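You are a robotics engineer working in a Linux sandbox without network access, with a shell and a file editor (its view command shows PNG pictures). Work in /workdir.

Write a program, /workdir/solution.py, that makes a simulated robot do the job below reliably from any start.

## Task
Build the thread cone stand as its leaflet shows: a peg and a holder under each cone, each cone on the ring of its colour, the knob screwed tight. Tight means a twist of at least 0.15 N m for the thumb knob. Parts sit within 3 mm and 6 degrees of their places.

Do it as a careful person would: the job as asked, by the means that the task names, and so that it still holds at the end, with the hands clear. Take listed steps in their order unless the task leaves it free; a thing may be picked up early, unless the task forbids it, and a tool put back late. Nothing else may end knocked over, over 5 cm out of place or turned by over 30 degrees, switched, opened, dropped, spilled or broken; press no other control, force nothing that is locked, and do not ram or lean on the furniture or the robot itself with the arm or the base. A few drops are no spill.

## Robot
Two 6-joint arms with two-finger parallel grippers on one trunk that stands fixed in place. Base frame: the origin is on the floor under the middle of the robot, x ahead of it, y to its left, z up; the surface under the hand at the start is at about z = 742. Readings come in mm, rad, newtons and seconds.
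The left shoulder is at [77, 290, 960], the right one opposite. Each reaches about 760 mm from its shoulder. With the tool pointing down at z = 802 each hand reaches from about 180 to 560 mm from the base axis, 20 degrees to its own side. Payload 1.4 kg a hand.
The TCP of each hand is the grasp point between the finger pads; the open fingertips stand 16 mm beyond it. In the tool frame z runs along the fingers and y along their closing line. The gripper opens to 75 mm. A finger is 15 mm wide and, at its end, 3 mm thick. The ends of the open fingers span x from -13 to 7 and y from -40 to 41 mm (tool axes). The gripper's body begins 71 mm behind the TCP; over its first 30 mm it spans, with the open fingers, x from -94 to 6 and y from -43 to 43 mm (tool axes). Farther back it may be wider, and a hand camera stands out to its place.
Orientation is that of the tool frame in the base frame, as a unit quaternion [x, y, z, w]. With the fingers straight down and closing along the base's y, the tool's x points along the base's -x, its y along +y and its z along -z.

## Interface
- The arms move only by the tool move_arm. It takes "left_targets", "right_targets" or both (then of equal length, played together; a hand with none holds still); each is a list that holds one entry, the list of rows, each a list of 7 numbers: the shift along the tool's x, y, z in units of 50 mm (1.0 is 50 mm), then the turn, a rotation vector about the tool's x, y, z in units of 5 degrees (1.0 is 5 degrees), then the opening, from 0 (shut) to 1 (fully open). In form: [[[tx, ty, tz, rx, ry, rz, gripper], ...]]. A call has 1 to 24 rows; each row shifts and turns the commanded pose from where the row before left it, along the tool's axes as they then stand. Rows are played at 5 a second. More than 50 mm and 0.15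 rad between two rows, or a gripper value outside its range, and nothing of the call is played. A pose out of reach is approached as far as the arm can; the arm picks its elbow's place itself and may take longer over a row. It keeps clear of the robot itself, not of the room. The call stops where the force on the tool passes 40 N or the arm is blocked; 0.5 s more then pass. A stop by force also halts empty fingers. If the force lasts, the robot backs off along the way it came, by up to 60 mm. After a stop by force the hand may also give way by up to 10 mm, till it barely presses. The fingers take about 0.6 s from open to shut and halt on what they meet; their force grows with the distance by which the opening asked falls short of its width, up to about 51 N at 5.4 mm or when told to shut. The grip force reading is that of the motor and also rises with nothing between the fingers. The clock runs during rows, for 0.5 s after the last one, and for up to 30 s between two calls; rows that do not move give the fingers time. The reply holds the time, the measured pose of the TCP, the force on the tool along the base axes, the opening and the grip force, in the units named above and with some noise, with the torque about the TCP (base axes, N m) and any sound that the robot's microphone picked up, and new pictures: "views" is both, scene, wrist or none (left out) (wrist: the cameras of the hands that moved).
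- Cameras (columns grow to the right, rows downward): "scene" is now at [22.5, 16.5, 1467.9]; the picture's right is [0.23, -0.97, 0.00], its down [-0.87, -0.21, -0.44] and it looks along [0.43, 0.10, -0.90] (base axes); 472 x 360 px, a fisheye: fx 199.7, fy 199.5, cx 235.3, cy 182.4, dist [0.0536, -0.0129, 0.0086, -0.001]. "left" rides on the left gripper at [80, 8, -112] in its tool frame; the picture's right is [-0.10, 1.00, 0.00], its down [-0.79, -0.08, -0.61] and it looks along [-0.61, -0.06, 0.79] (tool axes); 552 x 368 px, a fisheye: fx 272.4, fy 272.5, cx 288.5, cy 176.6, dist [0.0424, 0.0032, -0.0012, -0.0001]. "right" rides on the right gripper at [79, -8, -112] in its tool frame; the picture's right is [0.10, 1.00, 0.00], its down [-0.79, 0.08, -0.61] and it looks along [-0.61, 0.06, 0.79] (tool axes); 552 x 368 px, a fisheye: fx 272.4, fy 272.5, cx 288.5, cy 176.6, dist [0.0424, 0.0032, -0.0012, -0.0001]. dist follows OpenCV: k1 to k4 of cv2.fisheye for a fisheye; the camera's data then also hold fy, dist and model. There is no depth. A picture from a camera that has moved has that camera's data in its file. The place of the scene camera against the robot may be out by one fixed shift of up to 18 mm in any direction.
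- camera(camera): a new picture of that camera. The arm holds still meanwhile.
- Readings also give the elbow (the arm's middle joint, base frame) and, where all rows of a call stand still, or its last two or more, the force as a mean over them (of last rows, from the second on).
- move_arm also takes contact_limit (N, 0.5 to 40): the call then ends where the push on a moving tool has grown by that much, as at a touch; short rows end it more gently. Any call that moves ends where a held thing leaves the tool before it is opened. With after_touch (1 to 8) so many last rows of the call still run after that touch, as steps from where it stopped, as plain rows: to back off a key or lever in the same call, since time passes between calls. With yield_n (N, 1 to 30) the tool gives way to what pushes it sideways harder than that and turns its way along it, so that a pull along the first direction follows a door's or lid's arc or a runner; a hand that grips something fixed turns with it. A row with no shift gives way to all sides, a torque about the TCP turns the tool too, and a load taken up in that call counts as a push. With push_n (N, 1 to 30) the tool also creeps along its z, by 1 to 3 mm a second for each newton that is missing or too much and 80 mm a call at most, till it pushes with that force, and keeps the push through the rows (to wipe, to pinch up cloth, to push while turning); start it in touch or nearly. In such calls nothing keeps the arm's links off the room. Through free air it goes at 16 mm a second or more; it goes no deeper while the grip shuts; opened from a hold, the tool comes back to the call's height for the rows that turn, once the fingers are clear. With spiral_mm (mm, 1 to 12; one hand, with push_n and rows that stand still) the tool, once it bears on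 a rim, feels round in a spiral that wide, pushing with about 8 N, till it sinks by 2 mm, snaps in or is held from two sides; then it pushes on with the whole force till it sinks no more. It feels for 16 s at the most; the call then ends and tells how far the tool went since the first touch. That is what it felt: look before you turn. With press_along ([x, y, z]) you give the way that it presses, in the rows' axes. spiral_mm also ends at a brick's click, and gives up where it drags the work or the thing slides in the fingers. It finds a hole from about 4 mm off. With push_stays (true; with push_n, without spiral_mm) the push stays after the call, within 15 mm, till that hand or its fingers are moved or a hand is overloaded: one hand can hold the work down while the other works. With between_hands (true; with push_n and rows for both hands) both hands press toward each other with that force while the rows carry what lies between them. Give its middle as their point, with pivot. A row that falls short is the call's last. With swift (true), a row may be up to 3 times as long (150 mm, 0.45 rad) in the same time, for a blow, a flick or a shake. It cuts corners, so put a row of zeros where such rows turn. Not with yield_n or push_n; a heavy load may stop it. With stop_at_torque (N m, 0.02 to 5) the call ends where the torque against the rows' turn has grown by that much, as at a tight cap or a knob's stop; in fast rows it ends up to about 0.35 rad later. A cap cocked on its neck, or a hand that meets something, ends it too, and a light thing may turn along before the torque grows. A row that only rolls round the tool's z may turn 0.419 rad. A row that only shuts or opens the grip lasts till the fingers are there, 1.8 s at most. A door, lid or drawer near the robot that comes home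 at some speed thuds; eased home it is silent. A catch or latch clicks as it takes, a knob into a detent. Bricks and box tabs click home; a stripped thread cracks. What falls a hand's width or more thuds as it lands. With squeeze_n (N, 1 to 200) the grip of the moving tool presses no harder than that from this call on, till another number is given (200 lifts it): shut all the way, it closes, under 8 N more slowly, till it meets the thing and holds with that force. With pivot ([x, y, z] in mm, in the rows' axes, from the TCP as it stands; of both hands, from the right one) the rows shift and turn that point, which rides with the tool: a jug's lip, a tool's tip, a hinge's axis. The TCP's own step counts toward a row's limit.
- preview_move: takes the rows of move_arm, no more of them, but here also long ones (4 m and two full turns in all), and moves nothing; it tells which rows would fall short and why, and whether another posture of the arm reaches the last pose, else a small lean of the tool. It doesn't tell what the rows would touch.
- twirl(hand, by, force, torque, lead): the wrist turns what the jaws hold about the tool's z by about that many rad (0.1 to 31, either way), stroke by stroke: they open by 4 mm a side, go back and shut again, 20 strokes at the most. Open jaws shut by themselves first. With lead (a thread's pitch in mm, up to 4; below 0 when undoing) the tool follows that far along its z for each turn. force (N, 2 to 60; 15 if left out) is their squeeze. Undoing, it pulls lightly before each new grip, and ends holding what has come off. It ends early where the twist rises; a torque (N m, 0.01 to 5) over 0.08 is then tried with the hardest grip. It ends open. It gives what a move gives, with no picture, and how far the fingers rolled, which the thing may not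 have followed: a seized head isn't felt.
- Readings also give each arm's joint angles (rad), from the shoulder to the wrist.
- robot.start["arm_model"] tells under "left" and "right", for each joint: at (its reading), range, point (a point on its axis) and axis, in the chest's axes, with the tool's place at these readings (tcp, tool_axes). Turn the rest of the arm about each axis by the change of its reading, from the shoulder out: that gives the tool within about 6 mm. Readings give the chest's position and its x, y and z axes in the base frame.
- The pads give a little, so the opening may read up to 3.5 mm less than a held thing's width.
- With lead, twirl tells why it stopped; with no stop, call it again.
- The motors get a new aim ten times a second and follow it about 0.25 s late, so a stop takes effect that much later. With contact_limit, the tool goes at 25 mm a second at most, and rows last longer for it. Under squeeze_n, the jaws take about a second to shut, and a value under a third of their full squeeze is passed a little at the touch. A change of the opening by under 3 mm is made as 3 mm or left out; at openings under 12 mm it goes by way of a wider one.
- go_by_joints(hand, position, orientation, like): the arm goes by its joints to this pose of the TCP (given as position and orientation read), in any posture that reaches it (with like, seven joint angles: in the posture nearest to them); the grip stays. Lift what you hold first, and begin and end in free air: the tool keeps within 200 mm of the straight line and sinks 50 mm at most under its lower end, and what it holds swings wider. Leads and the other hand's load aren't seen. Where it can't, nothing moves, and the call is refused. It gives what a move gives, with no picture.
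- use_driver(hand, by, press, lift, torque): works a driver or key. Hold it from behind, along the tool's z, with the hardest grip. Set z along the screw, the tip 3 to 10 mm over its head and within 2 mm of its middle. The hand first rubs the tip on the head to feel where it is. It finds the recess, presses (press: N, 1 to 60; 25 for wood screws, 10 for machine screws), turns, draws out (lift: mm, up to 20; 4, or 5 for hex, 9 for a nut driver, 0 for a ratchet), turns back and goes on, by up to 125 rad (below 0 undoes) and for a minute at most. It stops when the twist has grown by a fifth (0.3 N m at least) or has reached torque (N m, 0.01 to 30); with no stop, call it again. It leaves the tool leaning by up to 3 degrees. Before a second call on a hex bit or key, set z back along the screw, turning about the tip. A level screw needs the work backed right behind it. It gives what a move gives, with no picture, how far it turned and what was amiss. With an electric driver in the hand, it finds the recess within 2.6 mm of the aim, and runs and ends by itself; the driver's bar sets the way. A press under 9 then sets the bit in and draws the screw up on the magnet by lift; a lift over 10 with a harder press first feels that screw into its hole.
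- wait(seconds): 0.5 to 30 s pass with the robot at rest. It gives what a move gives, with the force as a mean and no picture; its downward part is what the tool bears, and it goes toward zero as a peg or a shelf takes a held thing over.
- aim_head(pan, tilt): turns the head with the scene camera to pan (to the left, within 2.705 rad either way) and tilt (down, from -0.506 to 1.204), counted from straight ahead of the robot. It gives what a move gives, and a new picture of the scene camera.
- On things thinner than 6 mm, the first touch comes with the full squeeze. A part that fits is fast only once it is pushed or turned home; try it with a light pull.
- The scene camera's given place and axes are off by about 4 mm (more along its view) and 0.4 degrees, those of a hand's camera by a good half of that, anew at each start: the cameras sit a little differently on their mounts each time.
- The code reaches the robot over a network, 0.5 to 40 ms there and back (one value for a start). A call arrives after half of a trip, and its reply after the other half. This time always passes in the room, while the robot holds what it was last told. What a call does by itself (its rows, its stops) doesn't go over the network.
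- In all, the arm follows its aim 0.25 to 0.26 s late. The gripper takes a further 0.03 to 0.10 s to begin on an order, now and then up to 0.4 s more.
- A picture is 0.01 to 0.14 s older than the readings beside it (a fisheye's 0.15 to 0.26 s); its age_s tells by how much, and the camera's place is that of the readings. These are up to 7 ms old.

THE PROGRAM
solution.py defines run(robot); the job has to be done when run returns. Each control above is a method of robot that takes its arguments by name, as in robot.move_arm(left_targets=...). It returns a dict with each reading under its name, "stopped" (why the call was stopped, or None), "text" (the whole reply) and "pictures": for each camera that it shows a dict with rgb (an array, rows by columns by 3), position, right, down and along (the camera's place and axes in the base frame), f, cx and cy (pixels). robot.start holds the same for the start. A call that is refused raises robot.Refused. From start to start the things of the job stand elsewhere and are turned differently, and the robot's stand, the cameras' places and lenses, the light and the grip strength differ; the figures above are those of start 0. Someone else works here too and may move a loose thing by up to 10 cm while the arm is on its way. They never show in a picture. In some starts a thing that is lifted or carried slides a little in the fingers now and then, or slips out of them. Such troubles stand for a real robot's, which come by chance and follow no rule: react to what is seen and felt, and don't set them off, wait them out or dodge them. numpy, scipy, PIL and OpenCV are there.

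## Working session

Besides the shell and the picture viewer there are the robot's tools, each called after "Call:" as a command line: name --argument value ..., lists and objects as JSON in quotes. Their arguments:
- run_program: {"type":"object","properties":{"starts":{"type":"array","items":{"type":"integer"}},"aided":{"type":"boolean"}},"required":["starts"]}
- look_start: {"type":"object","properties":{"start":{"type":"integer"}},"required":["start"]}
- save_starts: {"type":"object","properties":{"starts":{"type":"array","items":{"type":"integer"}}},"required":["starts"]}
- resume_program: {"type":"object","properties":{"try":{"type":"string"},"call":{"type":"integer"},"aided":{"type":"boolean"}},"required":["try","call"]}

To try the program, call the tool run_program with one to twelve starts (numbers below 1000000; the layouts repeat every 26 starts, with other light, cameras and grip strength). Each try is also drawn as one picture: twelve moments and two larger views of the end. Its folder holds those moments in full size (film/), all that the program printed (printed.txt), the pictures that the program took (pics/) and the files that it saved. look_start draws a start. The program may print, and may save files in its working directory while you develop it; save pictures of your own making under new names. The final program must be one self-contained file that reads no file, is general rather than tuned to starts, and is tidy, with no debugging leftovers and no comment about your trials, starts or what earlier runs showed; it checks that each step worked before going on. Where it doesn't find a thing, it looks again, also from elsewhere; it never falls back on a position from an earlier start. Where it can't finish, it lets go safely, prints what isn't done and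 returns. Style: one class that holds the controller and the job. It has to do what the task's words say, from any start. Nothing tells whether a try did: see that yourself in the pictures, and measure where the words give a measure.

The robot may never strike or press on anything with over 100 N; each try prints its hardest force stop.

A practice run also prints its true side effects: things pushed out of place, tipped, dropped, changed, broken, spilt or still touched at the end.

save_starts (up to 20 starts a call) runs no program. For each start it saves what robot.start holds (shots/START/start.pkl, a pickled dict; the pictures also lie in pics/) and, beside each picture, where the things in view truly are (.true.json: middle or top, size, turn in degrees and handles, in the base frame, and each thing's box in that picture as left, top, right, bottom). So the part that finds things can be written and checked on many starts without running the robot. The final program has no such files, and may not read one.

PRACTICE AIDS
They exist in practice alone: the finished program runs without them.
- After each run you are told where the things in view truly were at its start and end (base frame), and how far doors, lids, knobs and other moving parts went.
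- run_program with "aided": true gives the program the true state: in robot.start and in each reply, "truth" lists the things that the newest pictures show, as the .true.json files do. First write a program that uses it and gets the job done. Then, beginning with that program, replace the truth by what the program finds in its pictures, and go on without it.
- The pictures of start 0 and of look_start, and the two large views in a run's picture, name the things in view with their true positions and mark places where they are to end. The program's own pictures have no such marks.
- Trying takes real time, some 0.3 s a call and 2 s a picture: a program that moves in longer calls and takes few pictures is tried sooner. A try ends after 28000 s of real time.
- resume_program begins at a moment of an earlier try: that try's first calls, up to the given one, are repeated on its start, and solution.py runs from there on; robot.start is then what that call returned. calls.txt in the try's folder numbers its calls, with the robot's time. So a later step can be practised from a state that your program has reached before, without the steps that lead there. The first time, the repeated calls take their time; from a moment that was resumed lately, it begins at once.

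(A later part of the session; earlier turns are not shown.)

```bash
cd /workdir && cat src/d_motion.py
```

```text
# ---------------------------------------------------------------------------------------------------- the job

class ConeStandJob:
    """Drives the robot through the leaflet's steps. A step that goes wrong raises RuntimeError and is tried anew."""

    def __init__(self, robot):
        self.robot = robot
        self.reading = robot.start
        self.random = np.random.default_rng(0)
        self.arms = [self.new_arm("left", -1), self.new_arm("right", 1)]
        self.trunk, self.base, self.rack = new_thing("trunk", np.eye(4)), new_thing("base"), new_thing("rack")
        self.things = [self.trunk, self.base, new_thing("leaflet"), self.rack]
        self.things += [new_thing("cone", colour=colour) for colour in RINGS]
        self.things += [new_thing(kind) for kind in ["mast"] + ["peg"] * 4 + ["cross"] + ["holder"] * 4 + ["knob"]]
        self.table = 742.0
        self.table_tones = {}
        self.foreseen = []
        self.held = None

    # ------------------------------------------------------------------------------------------------ moving

    def new_arm(self, name, side):
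        """An arm as its readings have it (given), and as it is found to be (root, offsets, its camera's mount)."""
        root = shift([60, -300 * side, 960])
        arm = Record(name=name, side=side, given=Record(side=side, root=root), root=root, offsets=np.zeros(6),
                     lag=np.zeros(6), gap=FULL_GAP, astray=False)
        arm.aim = self.read_tool(arm)
        arm.mount = inverse(arm.aim) @ camera_pose(self.reading["pictures"][name])
        return arm

    def other(self, arm):
        return self.arms[arm is self.arms[0]]

    def read_tool(self, arm):
        axes = Rotation.from_quat(self.reading[arm.name + "_orientation"]).as_rotvec()
        return shift(self.reading[arm.name + "_position"]) @ turn(axes)

    def joints(self, arm, given=None):
        """The true joint angles now, or those that go with a pose in the terms of the readings."""
        q = joints_for(arm.given, self.read_tool(arm) if given is None else given)
        return q + arm.offsets + sag(arm, q)

    def aimed(self, arm):
        return self.joints(arm, arm.aim)

    def tool(self, arm):
        return tool_at(arm, self.joints(arm))

    def play(self, arm, aims=(), gap=None, hold=1, **options):
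        """Send the joints' aims through these angles, a row for each. Returns why the robot stopped, if it did."""
        if gap is not None:
            arm.gap = gap
        steps = []
        for q in aims:
            target, pieces = tool_at(arm.given, q - arm.offsets - sag(arm, q)), 2
            while pieces > 1:
                rest = inverse(arm.aim) @ target
                move, spin = origin(rest), rotation_vector(rest)
                pieces = np.ceil(max(np.linalg.norm(move) / 49, np.linalg.norm(spin) / 0.148, 0.5))
                steps.append(np.round(np.r_[move / 50, np.degrees(spin) / 5] / pieces, 3))
                arm.aim = arm.aim @ shift(steps[-1][:3] * 50) @ turn(np.radians(steps[-1][3:] * 5))
        rows = [[*step.tolist(), arm.gap / FULL_GAP] for step in steps + [np.zeros(6)] * hold]
        for first in range(0, len(rows), 24):
            self.reading = self.robot.move_arm(**{arm.name + "_targets": [rows[first:first + 24]]}, **options)
            arm.astray |= "out of reach" in self.reading["text"]
            if self.reading["stopped"]:
                arm.aim = self.read_tool(arm)
                return self.reading["stopped"]
        return None

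    def move(self, arm, aims=(), gap=None, hold=1, **options):
        stopped = self.play(arm, aims, gap, hold, **options)
        if stopped:
            raise RuntimeError(f"the {arm.name} arm was stopped: {stopped}")

    def follow(self, arm, path, gap=None, speed=1.0):
        """Go through free air along a path of joint angles, easing in and out."""
        for _ in range(2):
            corners = np.vstack([self.aimed(arm), path])
            dense = np.vstack([np.linspace(a, b, 30) for a, b in zip(corners, corners[1:])])
            steps = inverse(tool_at(arm, dense[:-1])) @ tool_at(arm, dense[1:])
            rows = np.r_[0, np.cumsum(np.max([np.linalg.norm(origin(steps), axis=1) / 45,
                                              np.linalg.norm(rotation_vector(steps), axis=1) / 0.135,
                                              np.abs(np.diff(dense, axis=0)).max(1) / 0.16], axis=0) / speed + 1e-9)]
            count = int(rows[-1] + 2.8)
            pace = np.minimum(np.minimum(np.arange(count) + 1, count - np.arange(count)) / 2.5, 1)
            marks = np.cumsum(pace) / pace.sum() * rows[-1]
            self.move(arm, np.stack([np.interp(marks, rows, column) for column in dense.T], 1), gap, hold=2)
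            if not arm.astray:
                arm.lag = self.aimed(arm) - self.joints(arm)
                return
            arm.aim, arm.astray, path = self.read_tool(arm), False, corners[-1:]
        raise RuntimeError(f"the {arm.name} arm could not get where it was sent")

    def travel(self, arm, goal, gap=None):
        """Take one arm to these joint angles, round all that is known, with the other arm out of the way."""
        if np.abs(self.joints(self.other(arm)) - PARKED).max() > 0.15:
            self.follow(self.other(arm), self.route(self.other(arm), PARKED))
        self.follow(arm, self.route(arm, goal, gap), gap)

    def line(self, arm, target, gap=None, speed=0.5):
        """Move the tool straight to a pose, allowing for how far the joints trail their aims."""
        start = self.tool(arm)
        shares = np.linspace(0, 1, 6)[1:]
        poses = (shift(origin(start) + shares[:, None] * origin(target - start))
                 @ turn(rotation_vector(target @ inverse(start)), shares) @ turn(rotation_vector(start)))
        self.follow(arm, joints_for(arm, poses) + arm.lag, gap, speed)

    def settle(self, arm, target, tolerance=1.5):
        """Nudge the tool till the readings put it at the pose."""
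        for _ in range(3):
            if np.abs(origin(target - self.tool(arm))).max() < tolerance:
                break
            self.move(arm, [self.aimed(arm) + 0.9 * (joints_for(arm, target) - self.joints(arm))])
            arm.lag = self.aimed(arm) - self.joints(arm)

    def held_pose(self):
        return self.tool(self.held.arm) @ self.held.pose

    def bear(self, steps, hold=1, **options):
        """Lead the held part through steps (pose, force at its foot[, torque]), as far as what it touches lets it."""
        arm, aims = self.held.arm, []
        for pose, *load in steps:
            q = joints_for(arm, pose @ inverse(self.held.pose))
            aims.append(q + arm.lag + joint_give(arm, q, origin(pose), *load))
        return self.play(arm, aims, hold=hold, **options)

    # ------------------------------------------------------------------------------------------------ planning

    def clearance(self, arm, q, gap, loaded=False, ignore=(), other_joints=PARKED):
        """The least room round the arm at each set of joint angles, up to ROOMY; below zero where it can't go."""
        q = np.asarray(q)
        in_hand = hand_balls(gap)
        if loaded:
            balls = np.array(KINDS[self.held.part.kind].balls, float)
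            in_hand = np.vstack([in_hand, np.c_[carry(self.held.pose, balls[:, :3]), balls[:, 3]]])
        result = np.minimum(joint_room(q - arm.offsets) * 300, ROOMY)
        possible = result > 0
        if not possible.any():
            return result
        middles, radii = arm_balls(arm, q[possible], in_hand)
        middles[:, :FINGERTIP_BALLS, 2] += 14
        radii = np.broadcast_to(radii, middles.shape[:2])
        room = middles[..., 2] - radii - self.table
        for thing in self.known() + self.foreseen:
            if any(thing is other for other in ignore) or self.held and thing is self.held.part:
                continue
            for piece in thing.pieces:
                frame = thing.pose @ piece.frame
                reach = np.abs(frame[:3, :3]) @ piece.half + ROOMY + 55
                near = middles[..., 2] < frame[2, 3] + reach[2]
                for axis in (0, 1):
                    near &= np.abs(middles[..., axis] - frame[axis, 3]) < reach[axis]
                if thing.kind == "trunk":
                    near[:, -1] = False
                if near.any():
                    room[near] = np.minimum(room[near], distance(piece, carry(inverse(frame), middles[near])) - radii[near])
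        count = len(in_hand)
        own = distance(SHOULDER, middles[:, :count] - origin(arm.root) - origin(SHOULDER.frame)) - radii[:, :count]
        room[:, :count] = np.minimum(room[:, :count], own)
        for ball, radius in zip(*arm_balls(self.other(arm), other_joints, np.array([(-20, 0, -40, 85), (10, 0, -125, 100)]))):
            room = np.minimum(room, np.linalg.norm(middles - ball, axis=-1) - radius - radii)
        result[possible] = np.minimum(result[possible], room.min(1))
        return result

    def route(self, arm, goal, gap=None):
        """A clear path of joint angles from here to the goal: the shortest through a cloud of random stations."""
        start = np.clip(self.joints(arm), JOINT_LOW + 0.02, JOINT_HIGH - 0.02)
        loaded = self.held is not None and self.held.arm == arm
        gap = KINDS[self.held.part.kind].width if loaded else gap or arm.gap
        ends = np.array([start, goal])

        def room(q):
            return self.clearance(arm, q, gap, loaded, other_joints=self.joints(self.other(arm)))

        end_room = room(ends)

        def is_clear(a, b, wanted):
            q = np.linspace(a, b, int(np.abs(b - a).max() / 0.03) + 2)
            slack = end_room - 3 + 60 * np.maximum(np.abs(q[:, None] - ends).max(-1) - 0.05, 0)
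            return np.all(room(q) >= np.minimum(slack.min(1), wanted))

        if is_clear(start, goal, TRAVEL_ROOM):
            return ends[1:]
        for wanted, spread in ((TRAVEL_ROOM, 0.15), (TRAVEL_ROOM, 0.3), (12, 0.3), (8, 0.5)):
            shares = np.clip(self.random.uniform(-0.4, 1.4, (300, 1)), 0, 1)
            scatter = self.random.normal([0, -0.8, 0, 0, 0, 0], 1, (300, 6)) * self.random.uniform(0.3, 1.5, (300, 1))
            cloud = start + shares * (goal - start) + spread * scatter
            raised = joints_for(arm, shift(np.outer([30, 60, 100, 150, 200], Z))[:, None] @ tool_at(arm, ends))
            cloud = np.vstack([raised.reshape(-1, 6), cloud])
            nodes = np.vstack([ends, cloud[room(cloud) >= wanted][:90]])
            lengths = np.linalg.norm((nodes[:, None] - nodes) * [1.5, 1.5, 1, 1, 1, 0.7], axis=-1) + 0.05
            lengths[0, 1] = lengths[1, 0] = np.inf
            checked = set()
            for _ in range(250):
                cost, before = dijkstra(lengths, indices=1, return_predecessors=True)
                if np.isinf(cost[0]):
                    break
                path = [0]
                while path[-1] != 1:
                    path.append(before[path[-1]])
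                for a, b in zip(path, path[1:]):
                    if (a, b) not in checked and not is_clear(nodes[a], nodes[b], wanted):
                        lengths[a, b] = lengths[b, a] = np.inf
                        break
                    checked.add((a, b))
                else:
                    return nodes[path[1:]]
        raise RuntimeError(f"the {arm.name} arm has no clear way")

    def rate(self, arm, part, poses):
        """How good each row of tool poses is for handling the part: the room round the arm, less for a big twist."""
        q = joints_for(arm, poses)
        room = self.clearance(arm, q, open_gap(part.kind), ignore=[part]).min(-1)
        score = np.minimum(room, 20) + 0.1 * room - 1.5 * np.abs(q[..., 0, 5]) - 2 * np.abs(q[..., 0, 4] - np.pi / 2)
        return np.where(room >= LEAST_ROOM, score + 10, -np.inf)

    def rate_picks(self, arm, part, pose, tilts=TILTS):
        """Scores and tool poses for gripping a part at a pose, by tilt and way round."""
        tools = pose @ grip_poses(part.kind, tilts)
        lifts = shift(np.outer(np.linspace(0, hover_height(part.kind), 4), Z))
        return self.rate(arm, part, lifts @ tools[:, :, None]), tools

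    def rate_fits(self, arm, part, goal, grips):
        """Scores and lean directions for fitting a part at its goal, for tool poses given in the part's frame."""
        spec, tools = KINDS[part.kind], goal @ grips
        lifts = shift(np.outer(np.linspace(0, max(spec.clear + 20, hover_height(part.kind)), 5), Z))
        score = self.rate(arm, part, lifts @ tools[..., None, :, :])
        q = joints_for(arm, tools)
        score[(q[..., 3] > JOINT_HIGH[3] - 0.005 * spec.push) | (q[..., 2] > JOINT_HIGH[2] - 0.004 * spec.push)] = -np.inf
        across = unit(tools[..., :3, 1] * [1, 1, 0])
        ways = np.stack([np.cross(across, Z), np.cross(Z, across)], -2)
        if spec.lean:
            leaned = shift(spec.entry * Z) @ about(origin(goal), turn(np.cross(Z, ways), spec.lean)) @ tools[..., None, :, :]
            leans = self.rate(arm, part, leaned[..., None, :, :])
            score = np.minimum(score, leans.max(-1) + 2)
            return score, np.take_along_axis(ways, leans.argmax(-1)[..., None, None], -2)[..., 0, :]
        return score, ways[..., 0, :]

    def plan(self, parts, goals):
        """For every part and goal, the best way to pick the one and fit it at the other with one hand."""
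        kind, plans = parts[0].kind, {}
        handy = -0.06 * np.abs(np.degrees(TILTS) - 15) - 0.1 * np.maximum(np.degrees(TILTS) - 35, 0)
        for arm in self.arms:
            fits = [self.rate_fits(arm, parts[0], goal, grip_poses(kind, TILTS))[0].max(1) for goal in goals]
            for i, part in enumerate(parts):
                picks, tools = self.rate_picks(arm, part, part.pose)
                for j, fit in enumerate(fits):
                    score = np.minimum(picks.max(1), fit) + 0.2 * (picks.max(1) + fit) + handy
                    k = score.argmax()
                    if np.isfinite(score[k]) and ((i, j) not in plans or score[k] > plans[i, j].score):
                        grip = inverse(part.pose) @ tools[k, picks[k].argmax()]
                        plans[i, j] = Record(score=score[k], arm=arm, part=part, grip=grip, tilt=TILTS[k])
        return plans
```

```bash
cd /workdir && cat src/e_see.py
```

```text
    # ------------------------------------------------------------------------------------------------ looking

    def known(self, but=None):
        return [thing for thing in self.things if thing.pose is not None and thing is not but]

    def missing(self):
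        return [thing for thing in self.things if thing.pose is None]

    def balance(self, camera, view, hands):
        """Set a view's tones against those of the table's top, as this camera has seen it so far."""
        view.hands = hands
        bare = on_table(on_level(view, self.table), -150) & np.isinf(depth_map(view, self.known() + hands))
        self.table_tones.setdefault(camera, []).append(view.tone[::2, ::2][bare][::20])
        view.tone = view.tone - np.median(np.vstack(self.table_tones[camera]), 0)
        return view

    def look(self, arm):
        """A picture from a hand's camera."""
        picture = self.robot.camera(camera=arm.name)["pictures"][arm.name]
        if self.held:
            self.held.part.pose = self.held_pose()
        hand = Record(kind="hand", pose=self.tool(arm), pieces=hand_pieces(self.reading[arm.name + "_finger_gap"]))
        return self.balance(arm.name, new_view(picture, hand.pose @ arm.mount), [hand])

    def look_from_head(self, pan):
        picture = self.robot.aim_head(pan=pan, tilt=1.0)["pictures"]["scene"]
        return self.balance("scene", new_view(picture, camera_pose(picture)), [])

    def place(self, view, thing, pose):
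        """Note where a view shows a thing."""
        if thing is self.base:
            self.set_base(pose)
        thing.pose = pose
        thing.seen_from = np.linalg.norm(middle(thing) - origin(view.pose))

    def track(self, view, thing):
        """Correct a thing's place from a view that shows it well, or count it as missing if it isn't there."""
        others, away = self.known(thing) + view.hands, np.linalg.norm(middle(thing) - origin(view.pose))
        (score,), (shown,) = match(view, thing, thing.pose[None], depth_map(view, others))
        if shown < 0.5 or away > 0.9 * thing.seen_from and score > FOUND:
            return
        found = locate(view, thing, others, shift(middle(thing)), [7, 7, 0, 0, 0, 0 if thing.kind == "mast" else 3])
        if found.score > FOUND and (away < 1.2 * thing.seen_from or np.linalg.norm(origin(found.pose - thing.pose)) > away / 50):
            self.place(view, thing, found.pose)
        elif found.score < GONE and shown > 0.7:
            self.note('LOST', name(thing), origin(thing.pose), found.score, shown, away)  #dbg
            thing.pose = None

    def guesses(self, view, thing):
        """Where a missing thing may be: each guess is a pose, and the nudges of it that the picture's tints suggest."""
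        if self.rack.pose is not None:
            for x in {"peg": RACK_SLOTS, "mast": RACK_SLOTS[::4]}.get(thing.kind, ()):
                yield self.rack.pose @ shift([x, 0, RACK_FLOOR]), None
        tint = tints_of(thing)[0]
        alike = [other for other in self.known() + view.hands if other.pieces[0].tint in (tint, None)]
        seeds = (likeness(view.tone[::2, ::2], TINTS[tint]) > 0.6) & np.isinf(depth_map(view, alike))
        for floor in (0, BASE_TOP) if thing.kind in KINDS else (0,):
            for rest in resting_poses(thing):
                pose = shift((self.table + floor) * Z) @ rest
                spots = on_level(view, middle(new_thing(thing.kind, pose))[2])[seeds] * [1, 1, 0]
                spots = spots[on_table(spots) & ((room_at(spots + (self.table + 20) * Z, self.known()) < 0) == bool(floor))]
                if len(spots) > 1:
                    spots = spots[self.random.integers(len(spots), size=min(1200, 15 * len(spots)))]
                    yield pose, np.c_[spots, np.outer(self.random.uniform(-180, 180, len(spots)), Z)]

    def search(self, view, thing):
        """Look for a missing thing all over a view."""
        others, best = self.known() + view.hands, Record(score=FOUND, pose=None)
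        for pose, starts in self.guesses(view, thing):
            guess = new_thing(thing.kind, pose, thing.colour)
            wide = 1.3 * np.ptp(corners(thing), axis=0).max() ** 0.5
            spreads = [4, 4, 0, 0, 0, 0] if starts is None else [wide, wide, 0, 0, 0, 15]
            found = locate(view, guess, others, shift(middle(guess)), spreads, starts)
            guess.pose = found.pose
            found.score -= 0.05 * (pose[2, 2] < 0.9) + 0.05 * (carry(pose, corners(thing))[:, 2].min() > self.table + 20)
            if found.score > best.score and found.shown > 0.5 and room_at(middle(guess), self.known()) > 3:
                best = found
        if best.pose is not None:
            self.place(view, thing, turned_to_rings(view, best.pose) if thing is self.base else best.pose)
            self.note('FOUND', name(thing), middle(thing), best.pose[2, 2], best.score, best.shown)  #dbg

    def take_stock(self, view):
        """Bring what is known of the loose things up to date with a view."""
        for thing in self.known(self.trunk):
            if thing.seat is None and thing.kind != "leaflet":
                self.track(view, thing)
        absent = set()
        for thing in self.missing():
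            if name(thing) not in absent:
                self.search(view, thing)
            if thing.pose is None:
                absent.add(name(thing))

    def sight_base(self, view, spread):
        """The camera's pose in the base's frame, where it may be turned by so many degrees, and the share seen."""
        swings = np.linspace(-spread, spread, 2 * int(spread / 0.75) + 1)
        cameras = inverse(self.base.pose) @ view.pose @ turn(np.radians(grid(swings, swings, swings[::4])))
        return fit_rings(view, cameras[ring_scores(view, cameras).argmax()])

    def set_base(self, pose):
        self.base.pose = pose
        for thing in self.things:
            if thing.seat is not None:
                thing.pose = pose @ thing.seat

    def calibration_stations(self, arm, count=8):
        """Joint angles from which a hand's camera sees the base's rings well, as unlike each other as can be."""
        *place, yaw, tilt, roll = self.random.uniform([-230, -330, 110, -2.2, -0.3, -0.6], [130, 330, 300, 2.2, 0.7, 0.6],
                                                      (8000, 6)).T
        tools = shift(origin(self.base.pose) + np.transpose(place)) @ turn(Z, yaw) @ turn(Y, np.pi - tilt) @ turn(X, roll)
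        view = new_view(self.robot.start["pictures"][arm.name], arm.mount)
        rings = carry(self.base.pose, ring_marks(6)[0])
        pixels = project(view, rings, tools @ arm.mount)
        free = np.isinf(at_cells(depth_of(view, np.eye(4), hand_pieces(FULL_GAP)), pixels + [0, 15]))
        shown = (free & in_picture(view, pixels, 20)).mean(1)
        away = origin(tools @ arm.mount) - rings.mean(0)
        q = joints_for(arm, tools)
        worth = shown ** 3 * np.minimum(unit(away)[:, 2], 0.8) / np.maximum(np.linalg.norm(away, axis=1), 280) * (q[:, 2] > 0.9)
        for way in (0 * Z, X, -X, Y, -Y, -Z):
            tried = worth > 0.3 * worth.max()
            worth[tried] *= self.clearance(arm, joints_for(arm, shift(22 * way) @ tools[tried]), FULL_GAP) >= TRAVEL_ROOM
            worth[~tried] = 0
        chosen = [np.argmax(worth / (1 + np.abs(q[:, 5])))]
        while len(chosen) < count:
            unlike = np.linalg.norm(np.clip(q[:, None] - q[chosen], -1, 1), axis=-1).min(1)
            chosen.append(np.argmax(unlike * worth ** 1.5))
        self.note('stations', (worth > 0).sum(), worth[chosen] * 3500)  #dbg
        return sorted(q[chosen][worth[chosen] > 0], key=lambda angles: angles[5])

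    def lookouts(self, arm):
        """Joint angles from which a hand's camera looks over its half of the table from high up."""
        spots = [(330, 130, 0.15), (300, 420, 0.15), (450, 400, 0.45), (450, 130, 0.45)]
        return [joints_for(arm, shift([x, -arm.side * y, self.table + 270]) @ turn(Y, np.pi - tilt))
                for x, y, tilt in spots]

    def rise_and_park(self):
        """From the start, where nothing is known yet: lift both hands over everything and swing them aside."""
        for arm in self.arms:
            self.follow(arm, [self.joints(arm) - [0, 0.35, 0, 0, 0, 0], PARKED])

    def calibrate(self):
        """Find what the joints' readings and the cameras' mounts are off by, from views of the base's rings."""
        sights = []
        for arm in self.arms:
            for station in self.calibration_stations(arm):
                self.travel(arm, station)
                view = self.look(arm)
                camera, share = self.sight_base(view, 6)
                self.note('cal', arm, share)  #dbg
                if share > 0.4:
                    sights.append((arm, view.joints - arm.offsets, camera))
        sigmas = np.r_[np.tile([0.6, 0.5, 0.5, 2, 1.5, 2, 2.5, 2.5, 2.5, 0.25, 0.25, 0.25], 2), 15, 15, 15, 3]

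        def unpack(x):
            return ({arm: np.radians(x[12 * k:12 * k + 6]) for k, arm in enumerate(SIDES)},
                    {arm: arm.mount @ nudge(x[12 * k + 6:12 * k + 12]) for k, arm in enumerate(SIDES)},
                    self.base.pose @ shift(x[24:27]) @ turn(Z, np.radians(x[27])))

        def misfit(x):
            offsets, mounts, base = unpack(x)
            errors = [x / sigmas]
            for arm, q, camera in sights:
                error = inverse(base @ camera) @ tool_at(arm, q + offsets[arm]) @ mounts[arm]
                errors += [(carry(error, [0, -30, 160]) - [0, -30, 160]) / 0.7, np.degrees(rotation_vector(error)) / 0.16]
            return np.concatenate(errors)

        fit = least_squares(misfit, np.zeros(28), loss="soft_l1", f_scale=2)
        self.offsets, self.mount, base = unpack(fit.x)
        self.note('calibrated', len(sights), fit.x, 'rms', np.sqrt(np.mean(fit.fun[28:] ** 2)), 'base', origin(base))  #dbg
        self.set_base(base)
        self.table = base[2, 3]

    def find_base_again(self, arm, point):
        """Set the base's pose from a fresh picture, so that it is right against this hand at a point on the base."""
        view = self.look(arm)
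        camera, share = self.sight_base(view, 3)
        if share > 0.2:
            seen = view.pose @ inverse(camera)
            pose = shift(carry(seen, point)) @ turn(Z, heading(seen)) @ shift(-point)
            self.note('base', share, origin(pose - self.base.pose), np.degrees(rotation_vector(seen @ inverse(self.base.pose))))  #dbg
            self.set_base(pose)
        else: self.note('NO BASE', share)  #dbg
        return view
```

```bash
cd /workdir && cat src/f_job.py; cat dev/aided.py dev/b.sh
```

```text
    # ------------------------------------------------------------------------------------------------ handling

    def pick(self, arm, part, grip):
        """Take a part with the tool at the pose grip in the part's frame, and lift it clear."""
        spec, above = KINDS[part.kind], shift(hover_height(part.kind) * Z)
        self.travel(arm, joints_for(arm, above @ part.pose @ grip), open_gap(part.kind))
        self.inspect(arm, part)
        self.line(arm, shift(8 * Z) @ part.pose @ grip)
        self.line(arm, part.pose @ grip, speed=0.2)
        self.settle(arm, part.pose @ grip)
        self.note('at grip', origin(self.tool(arm) - part.pose @ grip))  #dbg
        self.move(arm, gap=0, hold=3, squeeze_n=spec.squeeze)
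        self.held = Record(arm=arm, part=part, pose=inverse(self.tool(arm)) @ part.pose)
        self.note('gap', self.reading[arm.name + '_finger_gap'], self.reading[arm.name + '_grip_force'])  #dbg
        self.line(arm, shift(35 * Z) @ self.tool(arm), speed=0.3)
        self.check_hold(self.look(arm))

    def let_go(self):
        """Take the load off the arm, open the fingers and rise clear of the part."""
        arm, part = self.held.arm, self.held.part
        self.move(arm, [self.joints(arm)], hold=0)
        part.pose, self.held = self.held_pose(), None
        self.move(arm, [self.joints(arm)], open_gap(part.kind), hold=3)
        arm.lag = np.zeros(6)
        self.line(arm, shift(hover_height(part.kind) * Z) @ self.tool(arm))

    def bring(self, seat):
        """Carry the held part to just above its seat. Returns the goal as seen from there, and the way to lean."""
        arm, part = self.held.arm, self.held.part
        spec = KINDS[part.kind]
        seats = seat @ turn(Z, np.arange(spec.sides) * 2 * np.pi / spec.sides)
        score, ways = self.rate_fits(arm, part, self.base.pose @ seat, inverse(seat) @ seats @ inverse(self.held.pose))
        best = score.argmax()
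        self.note('bring', name(part), score[best], ways[best])  #dbg
        above = shift((spec.clear + 22) * Z)
        self.travel(arm, joints_for(arm, above @ self.base.pose @ seats[best] @ inverse(self.held.pose)))
        self.check_hold(self.find_base_again(arm, origin(seat) + spec.entry * Z))
        return self.base.pose @ seats[best], ways[best]

    def hook_in(self, goal, way, aside):
        """Lean the part so that its rim catches in the opening, draw it to the middle and stand it up."""
        spec, arm = KINDS[self.held.part.kind], self.held.arm
        mouth = shift(spec.entry * Z + aside * np.cross(Z, way)) @ goal
        draw = np.sign(spec.drag) * way

        def at(height, along, lean):
            return shift(height * Z + along * draw) @ about(origin(mouth), turn(np.cross(Z, way), lean * spec.lean)) @ mouth

        back, tool = -abs(spec.drag), inverse(self.held.pose)
        self.line(arm, at(spec.clear - spec.entry + 14, back, 1) @ tool, speed=0.4)
        self.settle(arm, at(spec.clear - spec.entry + 14, back, 1) @ tool)
        self.line(arm, at(5, back, 1) @ tool, speed=0.2)
        self.trace('hover', mouth, way)  #dbg
        self.bear([(at(z, back, 1), -push * Z) for z, push in ((2.5, 0), (0, 0), (0, 1.5), (0, 3), (0, 3.5))])
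        self.trace('touch', mouth, way)  #dbg
        across = np.cross(Z, way)
        self.bear([(at(-1, back * (1 - share), 1), 2.5 * share * draw + sway * across - 3.5 * Z)
                   for share, sway in ((0.3, 0), (0.6, 1), (0.8, -1), (1, 1), (1, -1), (1, 0))])
        self.trace('drag', mouth, way)  #dbg
        self.bear([(at(-1 - 3 * share, 0, 1 - share), 2.5 * (1 - share) * draw - 4.5 * Z) for share in np.arange(1, 7) / 6])
        self.trace('upright', mouth, way)  #dbg

    def push_home(self, goal):
        """Press the part down into its place with a force that grows slowly. Returns how far above it it is."""
        spec = KINDS[self.held.part.kind]
        pushes = np.linspace(5, spec.push, int(spec.push / 1.3))
        for stage in np.array_split(pushes, int(spec.push / 6)):
            here = shift(origin(self.held_pose() - goal)) @ goal
            self.bear([(here, -push * Z) for push in stage])
            self.trace(f'push {stage[-1]:.0f}', goal, X)  #dbg
        here = shift(origin(self.held_pose() - goal)) @ goal
        self.bear([(shift(0.1 * (spec.push - push) * Z) @ here, -push * Z) for push in np.linspace(spec.push, 2, 5)])
        self.trace('eased', goal, X)  #dbg
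        return origin(self.held_pose() - goal)[2]

    def slide_down(self, goal, height, push):
        """Lower the part along its goal's axis from where it is to a height above the goal."""
        start = origin(self.held_pose() - goal)
        heights = np.linspace(start[2], height, int(abs(start[2] - height) / 8) + 2)[1:]
        self.bear([(shift([*start[:2], z]) @ goal, -push * Z) for z in heights])

    def fit(self, seat):
        """Put the held part in its seat on the base and let go of it."""
        part, arm = self.held.part, self.held.arm
        spec = KINDS[part.kind]
        goal, way = self.bring(seat)
        for aside in (0, 2, -2, 0, 4, -4):
            if spec.lean:
                self.hook_in(goal, way, aside)
                if origin(self.held_pose() - goal)[2] > spec.entry - 2:
                    self.note('MISSED')  #dbg
                    arm.lag = np.zeros(6)
                    self.line(arm, shift((spec.entry + 14) * Z) @ goal @ inverse(self.held.pose))
                    continue
            else:
                self.settle(arm, shift((spec.clear + 22) * Z) @ goal @ inverse(self.held.pose))
                self.line(arm, shift(10 * Z) @ goal @ inverse(self.held.pose))
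            if part.kind == "knob":
                return self.screw(seat, goal)
            if spec.entry > 20:
                self.slide_down(goal, 2, 1)
                self.trace('slid', goal, X)  #dbg
            self.push_home(goal)
            self.let_go()
            part.seat = seat
            self.set_base(self.base.pose)
            self.verify(arm, part)
            return
        raise RuntimeError(f"the {name(part)} did not go in")

    def set_down(self, spot):
        """Stand the held part on the table."""
        arm, tool = self.held.arm, inverse(self.held.pose)
        self.travel(arm, joints_for(arm, shift(40 * Z) @ spot @ tool))
        self.line(arm, shift(6 * Z) @ spot @ tool)
        self.bear([(shift(z * Z) @ spot, -push * Z) for z, push in ((3, 0), (0, 0), (0, 1.5), (0, 3))])
        self.let_go()

    def relay(self, part, goals):
        """Move a part that can't be fitted from where it is to a free spot from which it can."""
        spec = KINDS[part.kind]
        spots = np.c_[grid(np.arange(250, 600, 35), np.arange(-420, 421, 35)), np.zeros(250)] + self.table * Z
        room = np.min([distance(piece, carry(inverse(thing.pose @ piece.frame), spots + 12 * Z))
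                       for thing in self.things if thing is not part for piece in SHAPES[thing.kind]], 0)
        radius = max(np.hypot(x, y) + r for x, y, _, r in spec.balls)
        detour = (np.linalg.norm(spots - origin(part.pose), axis=1) + np.linalg.norm(spots - origin(goals[0]), axis=1)
                  + np.abs(spots[:, 0] - 380) - 3 * np.minimum(room - radius, 90))
        picks = {arm: self.rate_picks(arm, part, part.pose) for arm in self.arms}
        self.foreseen = self.still_to_come(part.kind)
        fits = {arm: np.max([self.rate_fits(arm, part, goal, grip_poses(part.kind, TILTS))[0].max(1) for goal in goals], 0)
                for arm in self.arms}
        best = None
        for count, index in enumerate(index for index in np.argsort(detour) if room[index] > radius + 25):
            spot = shift(spots[index]) @ turn(Z, self.random.uniform(0, 2 * np.pi))
            there = {arm: self.rate_picks(arm, part, spot) for arm in self.arms}
            onward = max(np.minimum(there[arm][0].max(1), fits[arm]).max() for arm in self.arms)
            for arm in self.arms:
                scores = np.minimum(picks[arm][0].max(1), there[arm][0].max(1)) - np.abs(TILTS - 0.2)
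                k = scores.argmax()
                score = scores[k] + onward
                if np.isfinite(score) and (best is None or score > best[0]):
                    tool = picks[arm][1][k, picks[arm][0][k].argmax()]
                    grip = inverse(part.pose) @ tool
                    best = score, arm, grip, there[arm][1][k, there[arm][0][k].argmax()] @ inverse(grip)
            if best and count >= 15:
                break
        self.foreseen = []
        if best is None:
            raise RuntimeError(f"the {name(part)} can't be brought to its place")
        _, arm, grip, spot = best
        self.note('RELAY', name(part), arm, origin(part.pose), origin(spot), best[0])  #dbg
        self.pick(arm, part, grip)
        self.set_down(spot)

    # ------------------------------------------------------------------------------------------------ the steps

    def open_seats(self, kind):
        """The seats of a kind of part that are still empty, by the colour of their ring."""
        places = RINGS if kind in ("peg", "holder", "cone") else {None: (0, 0)}
        seats = {colour: shift([*at, KINDS[kind].foot]) for colour, at in places.items()}
        taken = [thing.seat for thing in self.things if thing.kind == kind and thing.seat is not None]
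        return {colour: seat for colour, seat in seats.items() if not any(np.allclose(seat, other) for other in taken)}

    def still_to_come(self, kind):
        """The parts that will stand on the base by the time that this kind has its turn."""
        return [new_thing(earlier, self.base.pose @ seat) for earlier in list(KINDS)[:list(KINDS).index(kind)]
                for seat in self.open_seats(earlier).values()]

    def free_hemmed_in(self):
        """Move parts out of places where the growing stand would bar the way to them."""
        for part in [thing for thing in self.things if thing.kind in ("holder", "cone", "cross", "knob")]:
            if np.linalg.norm(origin(part.pose - self.base.pose)) < 250:
                self.foreseen = self.still_to_come(part.kind)
                best = max(self.rate_picks(arm, part, part.pose)[0].max() for arm in self.arms)
                self.foreseen = []
                if best < 0 <= max(self.rate_picks(arm, part, part.pose)[0].max() for arm in self.arms):
                    self.relay(part, [self.base.pose @ seat for colour, seat in self.open_seats(part.kind).items()
                                      if part.colour in (None, colour)])

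    def fit_next(self, kind):
        """Fit one more part of a kind: of those that suit each other, the pair whose seat is farthest away."""
        seats = self.open_seats(kind)
        parts = [thing for thing in self.things if thing.kind == kind and thing.seat is None]
        goals = [self.base.pose @ seat for seat in seats.values()]
        plans = self.plan(parts, goals)
        scores = np.array([[-1000 if part.colour not in (None, colour) else plans[i, j].score if (i, j) in plans else -30
                            for j, colour in enumerate(seats)] for i, part in enumerate(parts)])
        i, j = max(zip(*linear_sum_assignment(-scores)), key=lambda pair: min(scores[pair], 25) + 0.05 * goals[pair[1]][0, 3])
        if (i, j) not in plans:
            return self.relay(parts[i], goals[j:j + 1])
        plan = plans[i, j]
        self.note('=====', name(plan.part), plan.arm, np.degrees(plan.tilt), plan.score, origin(plan.part.pose), list(seats)[j])  #dbg
        self.pick(plan.arm, plan.part, plan.grip)
        self.fit(list(seats.values())[j])

    def screw(self, seat, goal):
        raise SystemExit

    def build(self):
        self.survey()
        self.free_hemmed_in()
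        for kind in KINDS:
            while self.open_seats(kind):
                self.fit_next(kind)

import pickle,time,traceback
np.set_printoptions(precision=1,suppress=True,linewidth=220)
KN={'cone stand base':'base','spool peg':'peg','cone holder':'holder','square mast':'mast','thread guide cross':'cross','thumb knob':'knob','peg holder':'rack','cone stand leaflet':'leaflet'}
def tkind(t): return KN.get(t['name'],'cone' if 'thread cone' in t['name'] else None)
def tpose(t):
    k=tkind(t); H=KINDS[k].height if k in KINDS else t['foot_top_z'][1]-t['foot_top_z'][0]
    return shift([*t['centre'][:2],(t['centre'][2]-H/2+t['foot_top_z'][0])/2])@turn(Z,np.radians(t['yaw']))
class Spy:
    def __init__(s,r): s.r=r; s.start=r.start; s.Refused=r.Refused; s.n=0; s.truth=r.start.get('truth',[]); s.pics=[]; s.job=None; s.last=r.start
    def __getattr__(s,k):
        f=getattr(s.r,k)
        def g(**kw):
            out=f(**kw); s.n+=1
            if 'clock' in out: s.last=out
            if out.get('pictures'):
                s.truth=out.get('truth',[]); j=s.job
                for c,p in out['pictures'].items():
                    s.pics.append(dict(n=s.n,cam=c,pic=p,truth=s.truth,state=j.state(),reading={a:b for a,b in s.last.items() if a not in('pictures','truth')}))
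            if k=='move_arm' or k=='twirl':
                t=[l for l in out['text'].split('\n') if not l.startswith(('left_','right_','chest','head','clock','left j','right j','stops so far'))]
                if t: s.job.note('   TEXT',t)
            return out
        return g
class Dev(ConeStandJob):
    def __init__(s,robot):
        s.f=open('notes.txt','w'); s.robot=Spy(robot); s.robot.job=s; s.marks={}
        if robot.start.get('clock',1)==0: ConeStandJob.__init__(s,s.robot)
    def state(s): return pickle.dumps({k:v for k,v in s.__dict__.items() if k not in('robot','f','reading','views','marks')})
    def note(s,*a): print(f"{s.robot.n:4d} {s.robot.last['clock']:6.1f}",*[f'{v:.2f}' if isinstance(v,float) else v for v in a],file=s.f,flush=True)
    def mark(s): s.marks[s.robot.n]=s.state()
    def trace(s,tag,goal,way):
        d=origin(s.held_pose()-goal); h=s.held.hand; s.mark()
        s.note('  ',tag,np.array([d@way,d@np.cross(Z,way),d[2]]),'rot',np.degrees(rotation_vector(s.held_pose()@inverse(goal))),'F',s.reading[h+'_ft_force'],'T',s.reading[h+'_torque'])
    def fit_next(s,kind): s.mark(); s.note('MARK',kind); return ConeStandJob.fit_next(s,kind)
    def dump(s):
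        for k in range(0,len(s.robot.pics),50): pickle.dump(s.robot.pics[k:k+50],open(f'pics{k//50}.pkl','wb'))
        pickle.dump(s.marks,open('marks.pkl','wb'))
    def load(s,run,n):
        s.__dict__.update(pickle.loads(pickle.load(open(f'/workdir/runs/{run}/marks.pkl','rb'))[n])); s.robot.n=n; s.reading=s.robot.wait(seconds=0.5); s.views=[]
class Aided(Dev):
    def near(s,part,pose=None):
        P=origin(part.pose if pose is None else pose)
        c=[t for t in s.robot.truth if tkind(t)==part.kind and (part.colour is None or part.colour in t['name'])]
        return min(c,key=lambda t:np.linalg.norm(origin(tpose(t))-P)) if c else None
    def absorb(s,T):
        for t in T:
            k=tkind(t)
            if k is None: continue
            P=tpose(t)
            if any(o.kind==k and (k in('leaflet','rack') or np.linalg.norm(origin(o.pose-P))<15) for o in s.things): continue
            if k=='leaflet': s.note('leaflet',t); P=P@turn(Z,np.pi/2)
            if k=='rack': s.note('rack',t)
            s.things.append(new_thing(k,P,t['name'].split()[0] if k=='cone' else None))
    def survey(s):
        s.absorb(s.robot.truth); s.base=[t for t in s.things if t.kind=='base'][0]; s.table=s.base.pose[2,3]
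        s.rise_and_park()
        s.robot.aim_head(pan=0.0,tilt=1.0); s.absorb(s.robot.truth)
        if not any(t.kind=='rack' for t in s.things):
            m=[t for t in s.things if t.kind=='mast'][0]; s.things.append(new_thing('rack',m.pose@turn(Z,np.pi)@shift([98,0,-6])))
        if not any(t.kind=='leaflet' for t in s.things):
            b=origin(s.base.pose); s.things.append(new_thing('leaflet',shift([800,b[1],b[2]])))
        true=s.base.pose; s.calibrate(); s.drift=s.base.pose@inverse(true); s.note('drift',origin(s.base.pose-true),np.degrees(heading(s.drift)))
        for t in s.things:
            if t.kind not in('base','trunk'): t.pose=s.drift@t.pose
    def inspect(s,hand,part):
        s.look(hand); t=s.near(part)
        if t is None: s.note('NOT SEEN'); return
        P=s.drift@tpose(t); d=origin(P-part.pose)
        if np.linalg.norm(d)>4: s.note('MOVED',d,t)
        part.pose=shift(d)@part.pose
    def check_hold(s,view):
        P=s.held_pose(); t=s.near(s.held.part,P)
        if t: 
            e=carry(s.drift,t['centre'])-carry(P,KINDS[s.held.part.kind].height/2*Z)
            s.note('  hold err',e,'tilt',t['tilt'],np.degrees(np.arccos(P[2,2].clip(-1,1))),'gap',s.reading[s.held.hand+'_finger_gap'],'SLIP' if np.linalg.norm(e)>5 else '')
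            if np.linalg.norm(e)>25: raise RuntimeError('lost')
    def verify(s,hand,part):
        s.look(hand); t=s.near(part); b=s.near(s.base)
        if t and b: s.note('VERIFY',name(part),carry(inverse(tpose(b)),t['centre'])-KINDS[part.kind].height/2*Z-origin(part.seat),'tilt',t['tilt'],'base',b['centre'],b['yaw'])
def run(robot):
    job=Aided(robot)
    try: main(job)
    except (Exception,SystemExit): job.note(traceback.format_exc()[-900:])
    finally: job.dump()
cd /workdir; cat src/[a-f]_*.py dev/aided.py $1 > solution.py; python -c "import ast;ast.parse(open('solution.py').read())"
```

```bash
cd /workdir && cat dev/V.py dev/st.py dev/L.py dev/ed.py dev/n.sh dev/m4.py dev/m2.py dev/fake.py dev/dry.py
```

```text
import sys; sys.path.insert(0,'/workdir/dev')
exec(open('/workdir/dev/L.py').read())
import json
from lay import things as laythings
def tthings(T):
    out=[]
    for t in T:
        k=tkind(t)
        if k is None: continue
        P=tpose(t)
        if k=='leaflet': P=P@turn(Z,np.pi/2)
        th=new_thing(k,P,t['name'].split()[0] if k=='cone' else None); th.t=t; out.append(th)
    return out
def wire(view,things,sc=1,img=None,col=(255,0,255),gamma=1):
    if img is None: img=cv2.resize((255*(view.rgb/255.)**gamma).astype(np.uint8),None,fx=sc,fy=sc,interpolation=cv2.INTER_CUBIC)
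    for th in things:
        for pc in getattr(th,'pieces',None) or SHAPES[th.kind]:
            F=th.pose; eye=np.r_[carry(inverse(F),origin(view.pose)),1]
            fr=(pc.sides@eye)>0
            for e in pc.ends[fr[:,0]!=fr[:,1]]:
                n=max(1,int(np.linalg.norm(e[0]-e[1])/6))
                u=project(view,carry(F,np.linspace(e[0],e[1],n+1)))
                if np.abs(u).max()<900: cv2.polylines(img,[np.round(((u+.5)*sc-.5)*16).astype(np.int32)],False,col,1,cv2.LINE_8,4)
    return img
def crop(img,c,r):
    return cv2.getRectSubPix(img,(2*r,2*r),(float(c[0]),float(c[1])))
STARTS=(27,29,33,35,38,40,48)
def data(s): return pickle.load(open(f'/workdir/dev/data_{s}.pkl','rb'))
def target(d):
    T=tthings(d['truth']); return min([t for t in T if t.kind in KINDS],key=lambda t:np.linalg.norm(origin(t.pose-d['tool'])[:2]))
def tone_ref(D,cam):
    out=[]
    for d in [d for d in D if d['cam']==cam][8:12] or [D[0]]:
        v=new_view(d['pic'],d['pose']); hit=origin(v.pose)+v.cells*((740-v.pose[2,3])/np.minimum(v.cells[...,2:],-1e-3))
        m=(hit[...,0]>200)&(hit[...,0]<650)&(np.abs(hit[...,1])<450)
        if cam!='scene': m[70:]=False
        out.append(v.tone[::2,::2][m])
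    return np.median(np.vstack(out),0)
def setup(d,ref):
    v=new_view(d['pic'],d['pose'],ref); T=tthings(d['truth'])
    if not any(t.kind=='rack' for t in T):
        m=[t for t in T if t.kind=='mast']
        if m: T.append(new_thing('rack',m[0].pose@shift([-97.5,0,-6])))
    T.append(new_thing('trunk',np.eye(4)))
    if d['tool'] is not None: T.append(Record(kind='hand',pose=d['tool'],pieces=hand_pieces(d['gap'])))
    for t in T: t.depths=depths(origin(v.pose),v.cells,[t])
    return v,T
exec(open('/workdir/dev/V.py').read())
ims=[]
def report(j,T,d,tag):
    o=[]
    for t in j.things[1:]:
        if t.pose is None: o.append(name(t)+':MISSING'); continue
        c=[u for u in T if u.kind==t.kind and u.colour==t.colour]
        if not c: continue
        u=min(c,key=lambda u:np.linalg.norm(middle(u)-middle(t))); e=np.linalg.norm((middle(t)-middle(u)-d)[:2])
        o.append(f"{t.kind[:2]}{e:.0f}"+('T' if t.pose[2,2]<.9 else '')+(f"/{np.degrees(heading(inverse(u.pose)@t.pose)):.0f}" if t.kind=='base' else '')+(f"({SC[id(t)]:.2f})".replace('0.','.') if id(t) in SC else ''))
    print(tag,*o); SC.clear()
for s in eval(sys.argv[1]):
    D=data(s); st=pickle.load(open(f'/workdir/shots/{s%26}/start.pkl','rb')); j=ConeStandJob(Record(start=st)); SC={}
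    def note(*a):
        if a[0]=='FOUND': SC[id([t for t in j.known() if np.allclose(middle(t),a[2])][0])]=a[4]
        else: print(*a)
    j.note=note
    T=tthings(laythings(s%26)); t0=time.time(); v=j.balance('scene',new_view(D[0]['pic'],D[0]['pose']),[]); j.take_stock(v)
    d=origin(j.base.pose-[t for t in T if t.kind=='base'][0].pose); report(j,T,d,f'{s} {time.time()-t0:.1f}s')
    ims.append(wire(v,j.known(j.trunk),3)[210:840,210:1230])
    for t in j.known(j.trunk): t.pose=shift(-d)@t.pose
    j.table-=d[2]; t0=time.time()
    for i in (17,18,19,20,23,24,25,26):
        x=D[i]; j.take_stock(j.balance(x['cam'],new_view(x['pic'],x['pose']),[Record(kind='hand',pose=x['tool'],pieces=hand_pieces(x['gap']))]))
    report(j,T,0,f'   {time.time()-t0:.1f}s')
save('a',ims[:4],2,.85)
import sys,os,time,pickle,glob
os.environ.setdefault('OMP_NUM_THREADS','1')
_src=''.join(open(f).read() for f in sorted(glob.glob('/workdir/src/[a-f]_*.py')))+open('/workdir/dev/aided.py').read()
open('/tmp/_all.py','w').write(_src); exec(compile(_src,'/tmp/_all.py','exec'))
def pics(run): return [p for f in sorted(glob.glob(f'/workdir/runs/{run}/pics*.pkl')) for p in pickle.load(open(f,'rb'))]
def jobat(p):
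    j=ConeStandJob.__new__(ConeStandJob); j.__dict__.update(pickle.loads(p['state'])); j.reading=p['reading']; j.note=lambda *a:print(*a); return j
def save(name,ims,cols=3,sc=1.0):
    ims=[cv2.resize(np.ascontiguousarray(i),None,fx=sc,fy=sc,interpolation=cv2.INTER_CUBIC if sc>=1 else cv2.INTER_AREA) for i in ims]
    h=max(i.shape[0] for i in ims); w=max(i.shape[1] for i in ims); M=np.zeros(((len(ims)+cols-1)//cols*h,cols*w,3),np.uint8)
    for k,i in enumerate(ims): M[k//cols*h:k//cols*h+i.shape[0],k%cols*w:k%cols*w+i.shape[1]]=i
    cv2.imwrite(f'/workdir/v/{name}.png',M[...,::-1])
def sub(f,a,b):
    f='/workdir/'+f; s=open(f).read(); assert s.count(a)==1,(f,a,s.count(a)); open(f,'w').write(s.replace(a,b,1))
def between(f,a,b,new):
    f='/workdir/'+f; s=open(f).read(); i=s.index(a); j=s.index(b,i+1) if b else len(s); open(f,'w').write(s[:i]+new+s[j:])
# usage: n.sh run [grep pattern]
sed 's/\[ */[/g; s/  */ /g; s/ T \[[^]]*\]$//' /workdir/runs/$1/notes.txt | grep -E "${2:-.}" | cut -c1-${3:-200}
def main(job):
    job.survey()
    for hand in ('right','left'):
        for q in job.lookouts(hand):
            try: job.travel(hand,q,75); job.look(hand)
            except RuntimeError as e: job.note('lookout',e,q)
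        for kind in (('cone','cross') if hand=='right' else ('peg','mast','holder','knob')):
            best=None
            for part in [t for t in job.things if t.kind==kind]:
                sc,tools=job.rate_picks(hand,part,part.pose); sc=sc-3*np.abs(TILTS-0.15)[:,None]
                k=np.unravel_index(sc.argmax(),sc.shape)
                if np.isfinite(sc[k]) and (best is None or sc[k]>best[0]): best=sc[k],tools[k],part
            if best:
                job.travel(hand,joints_for(hand,shift(hover_height(kind)*Z)@best[1]),open_gap(kind)); job.note('hover',kind); job.inspect(hand,best[2])
def strokes(job,hand,goal,tilts):
    yaws=np.radians(np.arange(0,-720,-5.))
    best=None
    for tilt in tilts:
        G=grip_poses('knob',np.array([tilt]))[0,0]
        q=joints_for(hand,shift(25*Z)@goal@turn(Z,yaws)@G)
        ok=(job.clearance(hand,q,46,ignore=[t for t in job.things if t.kind in('knob','cross','mast')])>8)&(joint_room(q)>0.08)
        run=0
        for i in range(len(ok)):
            run=run+1 if ok[i] else 0
            if run and (best is None or run>best[0]): best=(run,tilt,yaws[i-run+1],yaws[i],G)
        job.note(hand,np.degrees(tilt),ok[:72].sum()*5)
    return best
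def show(job,hand,tag):
    job.look(hand); T={tkind(t):t for t in job.robot.truth}
    job.note('   TRUE',tag,*[(k,T[k]['centre'],T[k]['yaw'],T[k]['tilt']) for k in('knob','cross','base') if k in T],[ (a,b) for a,b in T.get('knob',{}).items() if a not in('name','centre','size','yaw','tilt','foot_top_z','box')])
def main(job):
    job.load('016_start11',371)
    for t in job.things:
        if t.seat is not None: t.seat[2,3]=KINDS[t.kind].foot
    job.set_base(job.base.pose)
    knob=[t for t in job.things if t.kind=='knob'][0]; goal=job.base.pose@shift(KINDS['knob'].foot*Z); hand='left'
    run,tilt,y0,y1,G=strokes(job,hand,goal,np.radians([20])); job.note('best',run*5,np.degrees(tilt))
    sc,tools=job.rate_picks(hand,knob,knob.pose,np.array([tilt])); job.pick(hand,knob,inverse(knob.pose)@tools[0,sc[0].argmax()])
    job.held.pose=job.held.pose@turn(Z,heading(inverse(job.held.pose))-heading(G))
    g=goal@turn(Z,y0); tool=inverse(job.held.pose)
    job.travel(hand,joints_for(hand,shift(30*Z)@g@tool)); job.line(hand,shift(15*Z)@g@tool); job.settle(hand,shift(15*Z)@g@tool,0.7); show(job,hand,'hover'); job.trace('hover',g,X)
    job.bear([(shift(z*Z)@g,-f*Z) for z,f in((12,0),(9,0),(7,0),(6,1),(6,2),(6,3),(6,4))]); job.trace('down',g,X); show(job,hand,'down')
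    z=6
    for k in range(7):
        for part in np.array_split(np.linspace(y0,y1,int((y0-y1)/0.12)+2)[1:],2):
            job.bear([(shift(z*Z)@goal@turn(Z,y),-3*Z) for y in part]); job.trace('turn',goal@turn(Z,part[-1]),X); job.note('      T',job.reading[hand+'_torque'],job.reading[hand+'_finger_gap'])
        show(job,hand,'stroke')
        job.move(hand,[job.joints(hand)],hold=0); job.move(hand,gap=46,hold=2); job.lag[hand]=np.zeros(6)
        job.follow(hand,joints_for(hand,shift(z*Z)@goal@turn(Z,np.linspace(y1,y0,12)[1:])@tool)); job.settle(hand,shift(z*Z)@g@tool,1)
        show(job,hand,'back')
        job.move(hand,gap=0,hold=3,squeeze_n=15); job.trace('grip',g,X)
import sys,os,time
sys.path.insert(0,'/workdir/dev'); os.makedirs('/tmp/fk'+sys.argv[1],exist_ok=True); os.chdir('/tmp/fk'+sys.argv[1])
exec(open('/workdir/solution.py').read())
from lay import things
class Fake:
    Refused=ValueError
    def __init__(s,n):
        s.start=pickle.load(open(f'/workdir/shots/{n}/start.pkl','rb')); s.start['truth']=things(n); s.r=dict(s.start); s.t=0
        s.T={h:shift(s.r[h+'_position'])@turn(Rotation.from_quat(s.r[h+'_orientation']).as_rotvec()) for h in SIDES}
    def move_arm(s,**kw):
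        for h in SIDES:
            for r in kw.get(h+'_targets',[[]])[0]:
                r=np.array(r); assert np.linalg.norm(r[:3])<=1 and np.linalg.norm(r[3:6])*5<=np.degrees(.15)
                s.T[h]=s.T[h]@shift(r[:3]*50)@turn(np.radians(r[3:6]*5)); s.t+=.2
            s.r[h+'_position']=origin(s.T[h]).tolist(); s.r[h+'_orientation']=Rotation.from_matrix(s.T[h][:3,:3]).as_quat().tolist()
        s.t+=.5; s.r.update(clock=s.t,text='',stopped=None,pictures={}); return dict(s.r)
    def camera(s,camera): return dict(pictures={camera:s.start['pictures'][camera]},truth=s.start['truth'])
    def aim_head(s,**k): return {**s.r,**s.camera('scene')}
class A(Aided):
    def sight_base(s,v,sp): return inverse(s.base.pose)@v.pose,1.
    def inspect(s,*a): pass
    def check_hold(s,*a): pass
    def verify(s,*a): pass
    def bear(s,steps,**k): return Aided.bear(s,[(p,np.zeros(3)) for p,*f in steps],**k)
for n in sys.argv[1:]:
    t0=time.time(); job=A(Fake(int(n)))
    try: main(job)
    except SystemExit: print(n,'ok',job.robot.n,round(job.robot.last['clock']),round(time.time()-t0),[l[12:60] for l in open('notes.txt') if 'RELAY' in l])
    except Exception: print(n,traceback.format_exc()[-500:])
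# kinematic dry run of solution.py
import pickle,sys,json,numpy as np,os
os.chdir('/tmp')
G={}; exec(open('/workdir/solution.py').read(),G)
sys.path.insert(0,'/workdir/dev'); from lay import things
from scipy.spatial.transform import Rotation as Rot
class Fake:
    def __init__(s,n):
        s.start=pickle.load(open(f'/workdir/shots/{n}/start.pkl','rb')); s.start['truth']=things(n); s.s=dict(s.start); s.t=0
        s.P={h:(np.array(s.s[h+'_position']),Rot.from_quat(s.s[h+'_orientation']).as_matrix()) for h in('left','right')}
    def move_arm(s,**k):
        for h in s.P:
            for r in k.get(h+'_targets',[[]])[0]:
                p,R=s.P[h]; r=np.array(r); s.P[h]=(p+R@r[:3]*50,R@Rot.from_rotvec(np.radians(r[3:6]*5)).as_matrix()); s.t+=.2
                q=G['ik'](h,*s.P[h])
                if q is None: print('row out of reach',h,s.P[h][0])
                else: s.s[h+'_joint angles']=q
                s.s[h+'_position']=s.P[h][0]; s.s[h+'_orientation']=Rot.from_matrix(s.P[h][1]).as_quat(); s.s[h+'_mean force']=[0,0,0]
        s.t+=.5; s.s['clock']=s.t; return dict(s.s)
    def camera(s,camera): return {'pictures':{camera:s.start['pictures'][camera]}}
    def __getattr__(s,n): return lambda **k: dict(s.s)
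f=Fake(int(sys.argv[1])); G['run'](f); print('dry ok',f.t)
```

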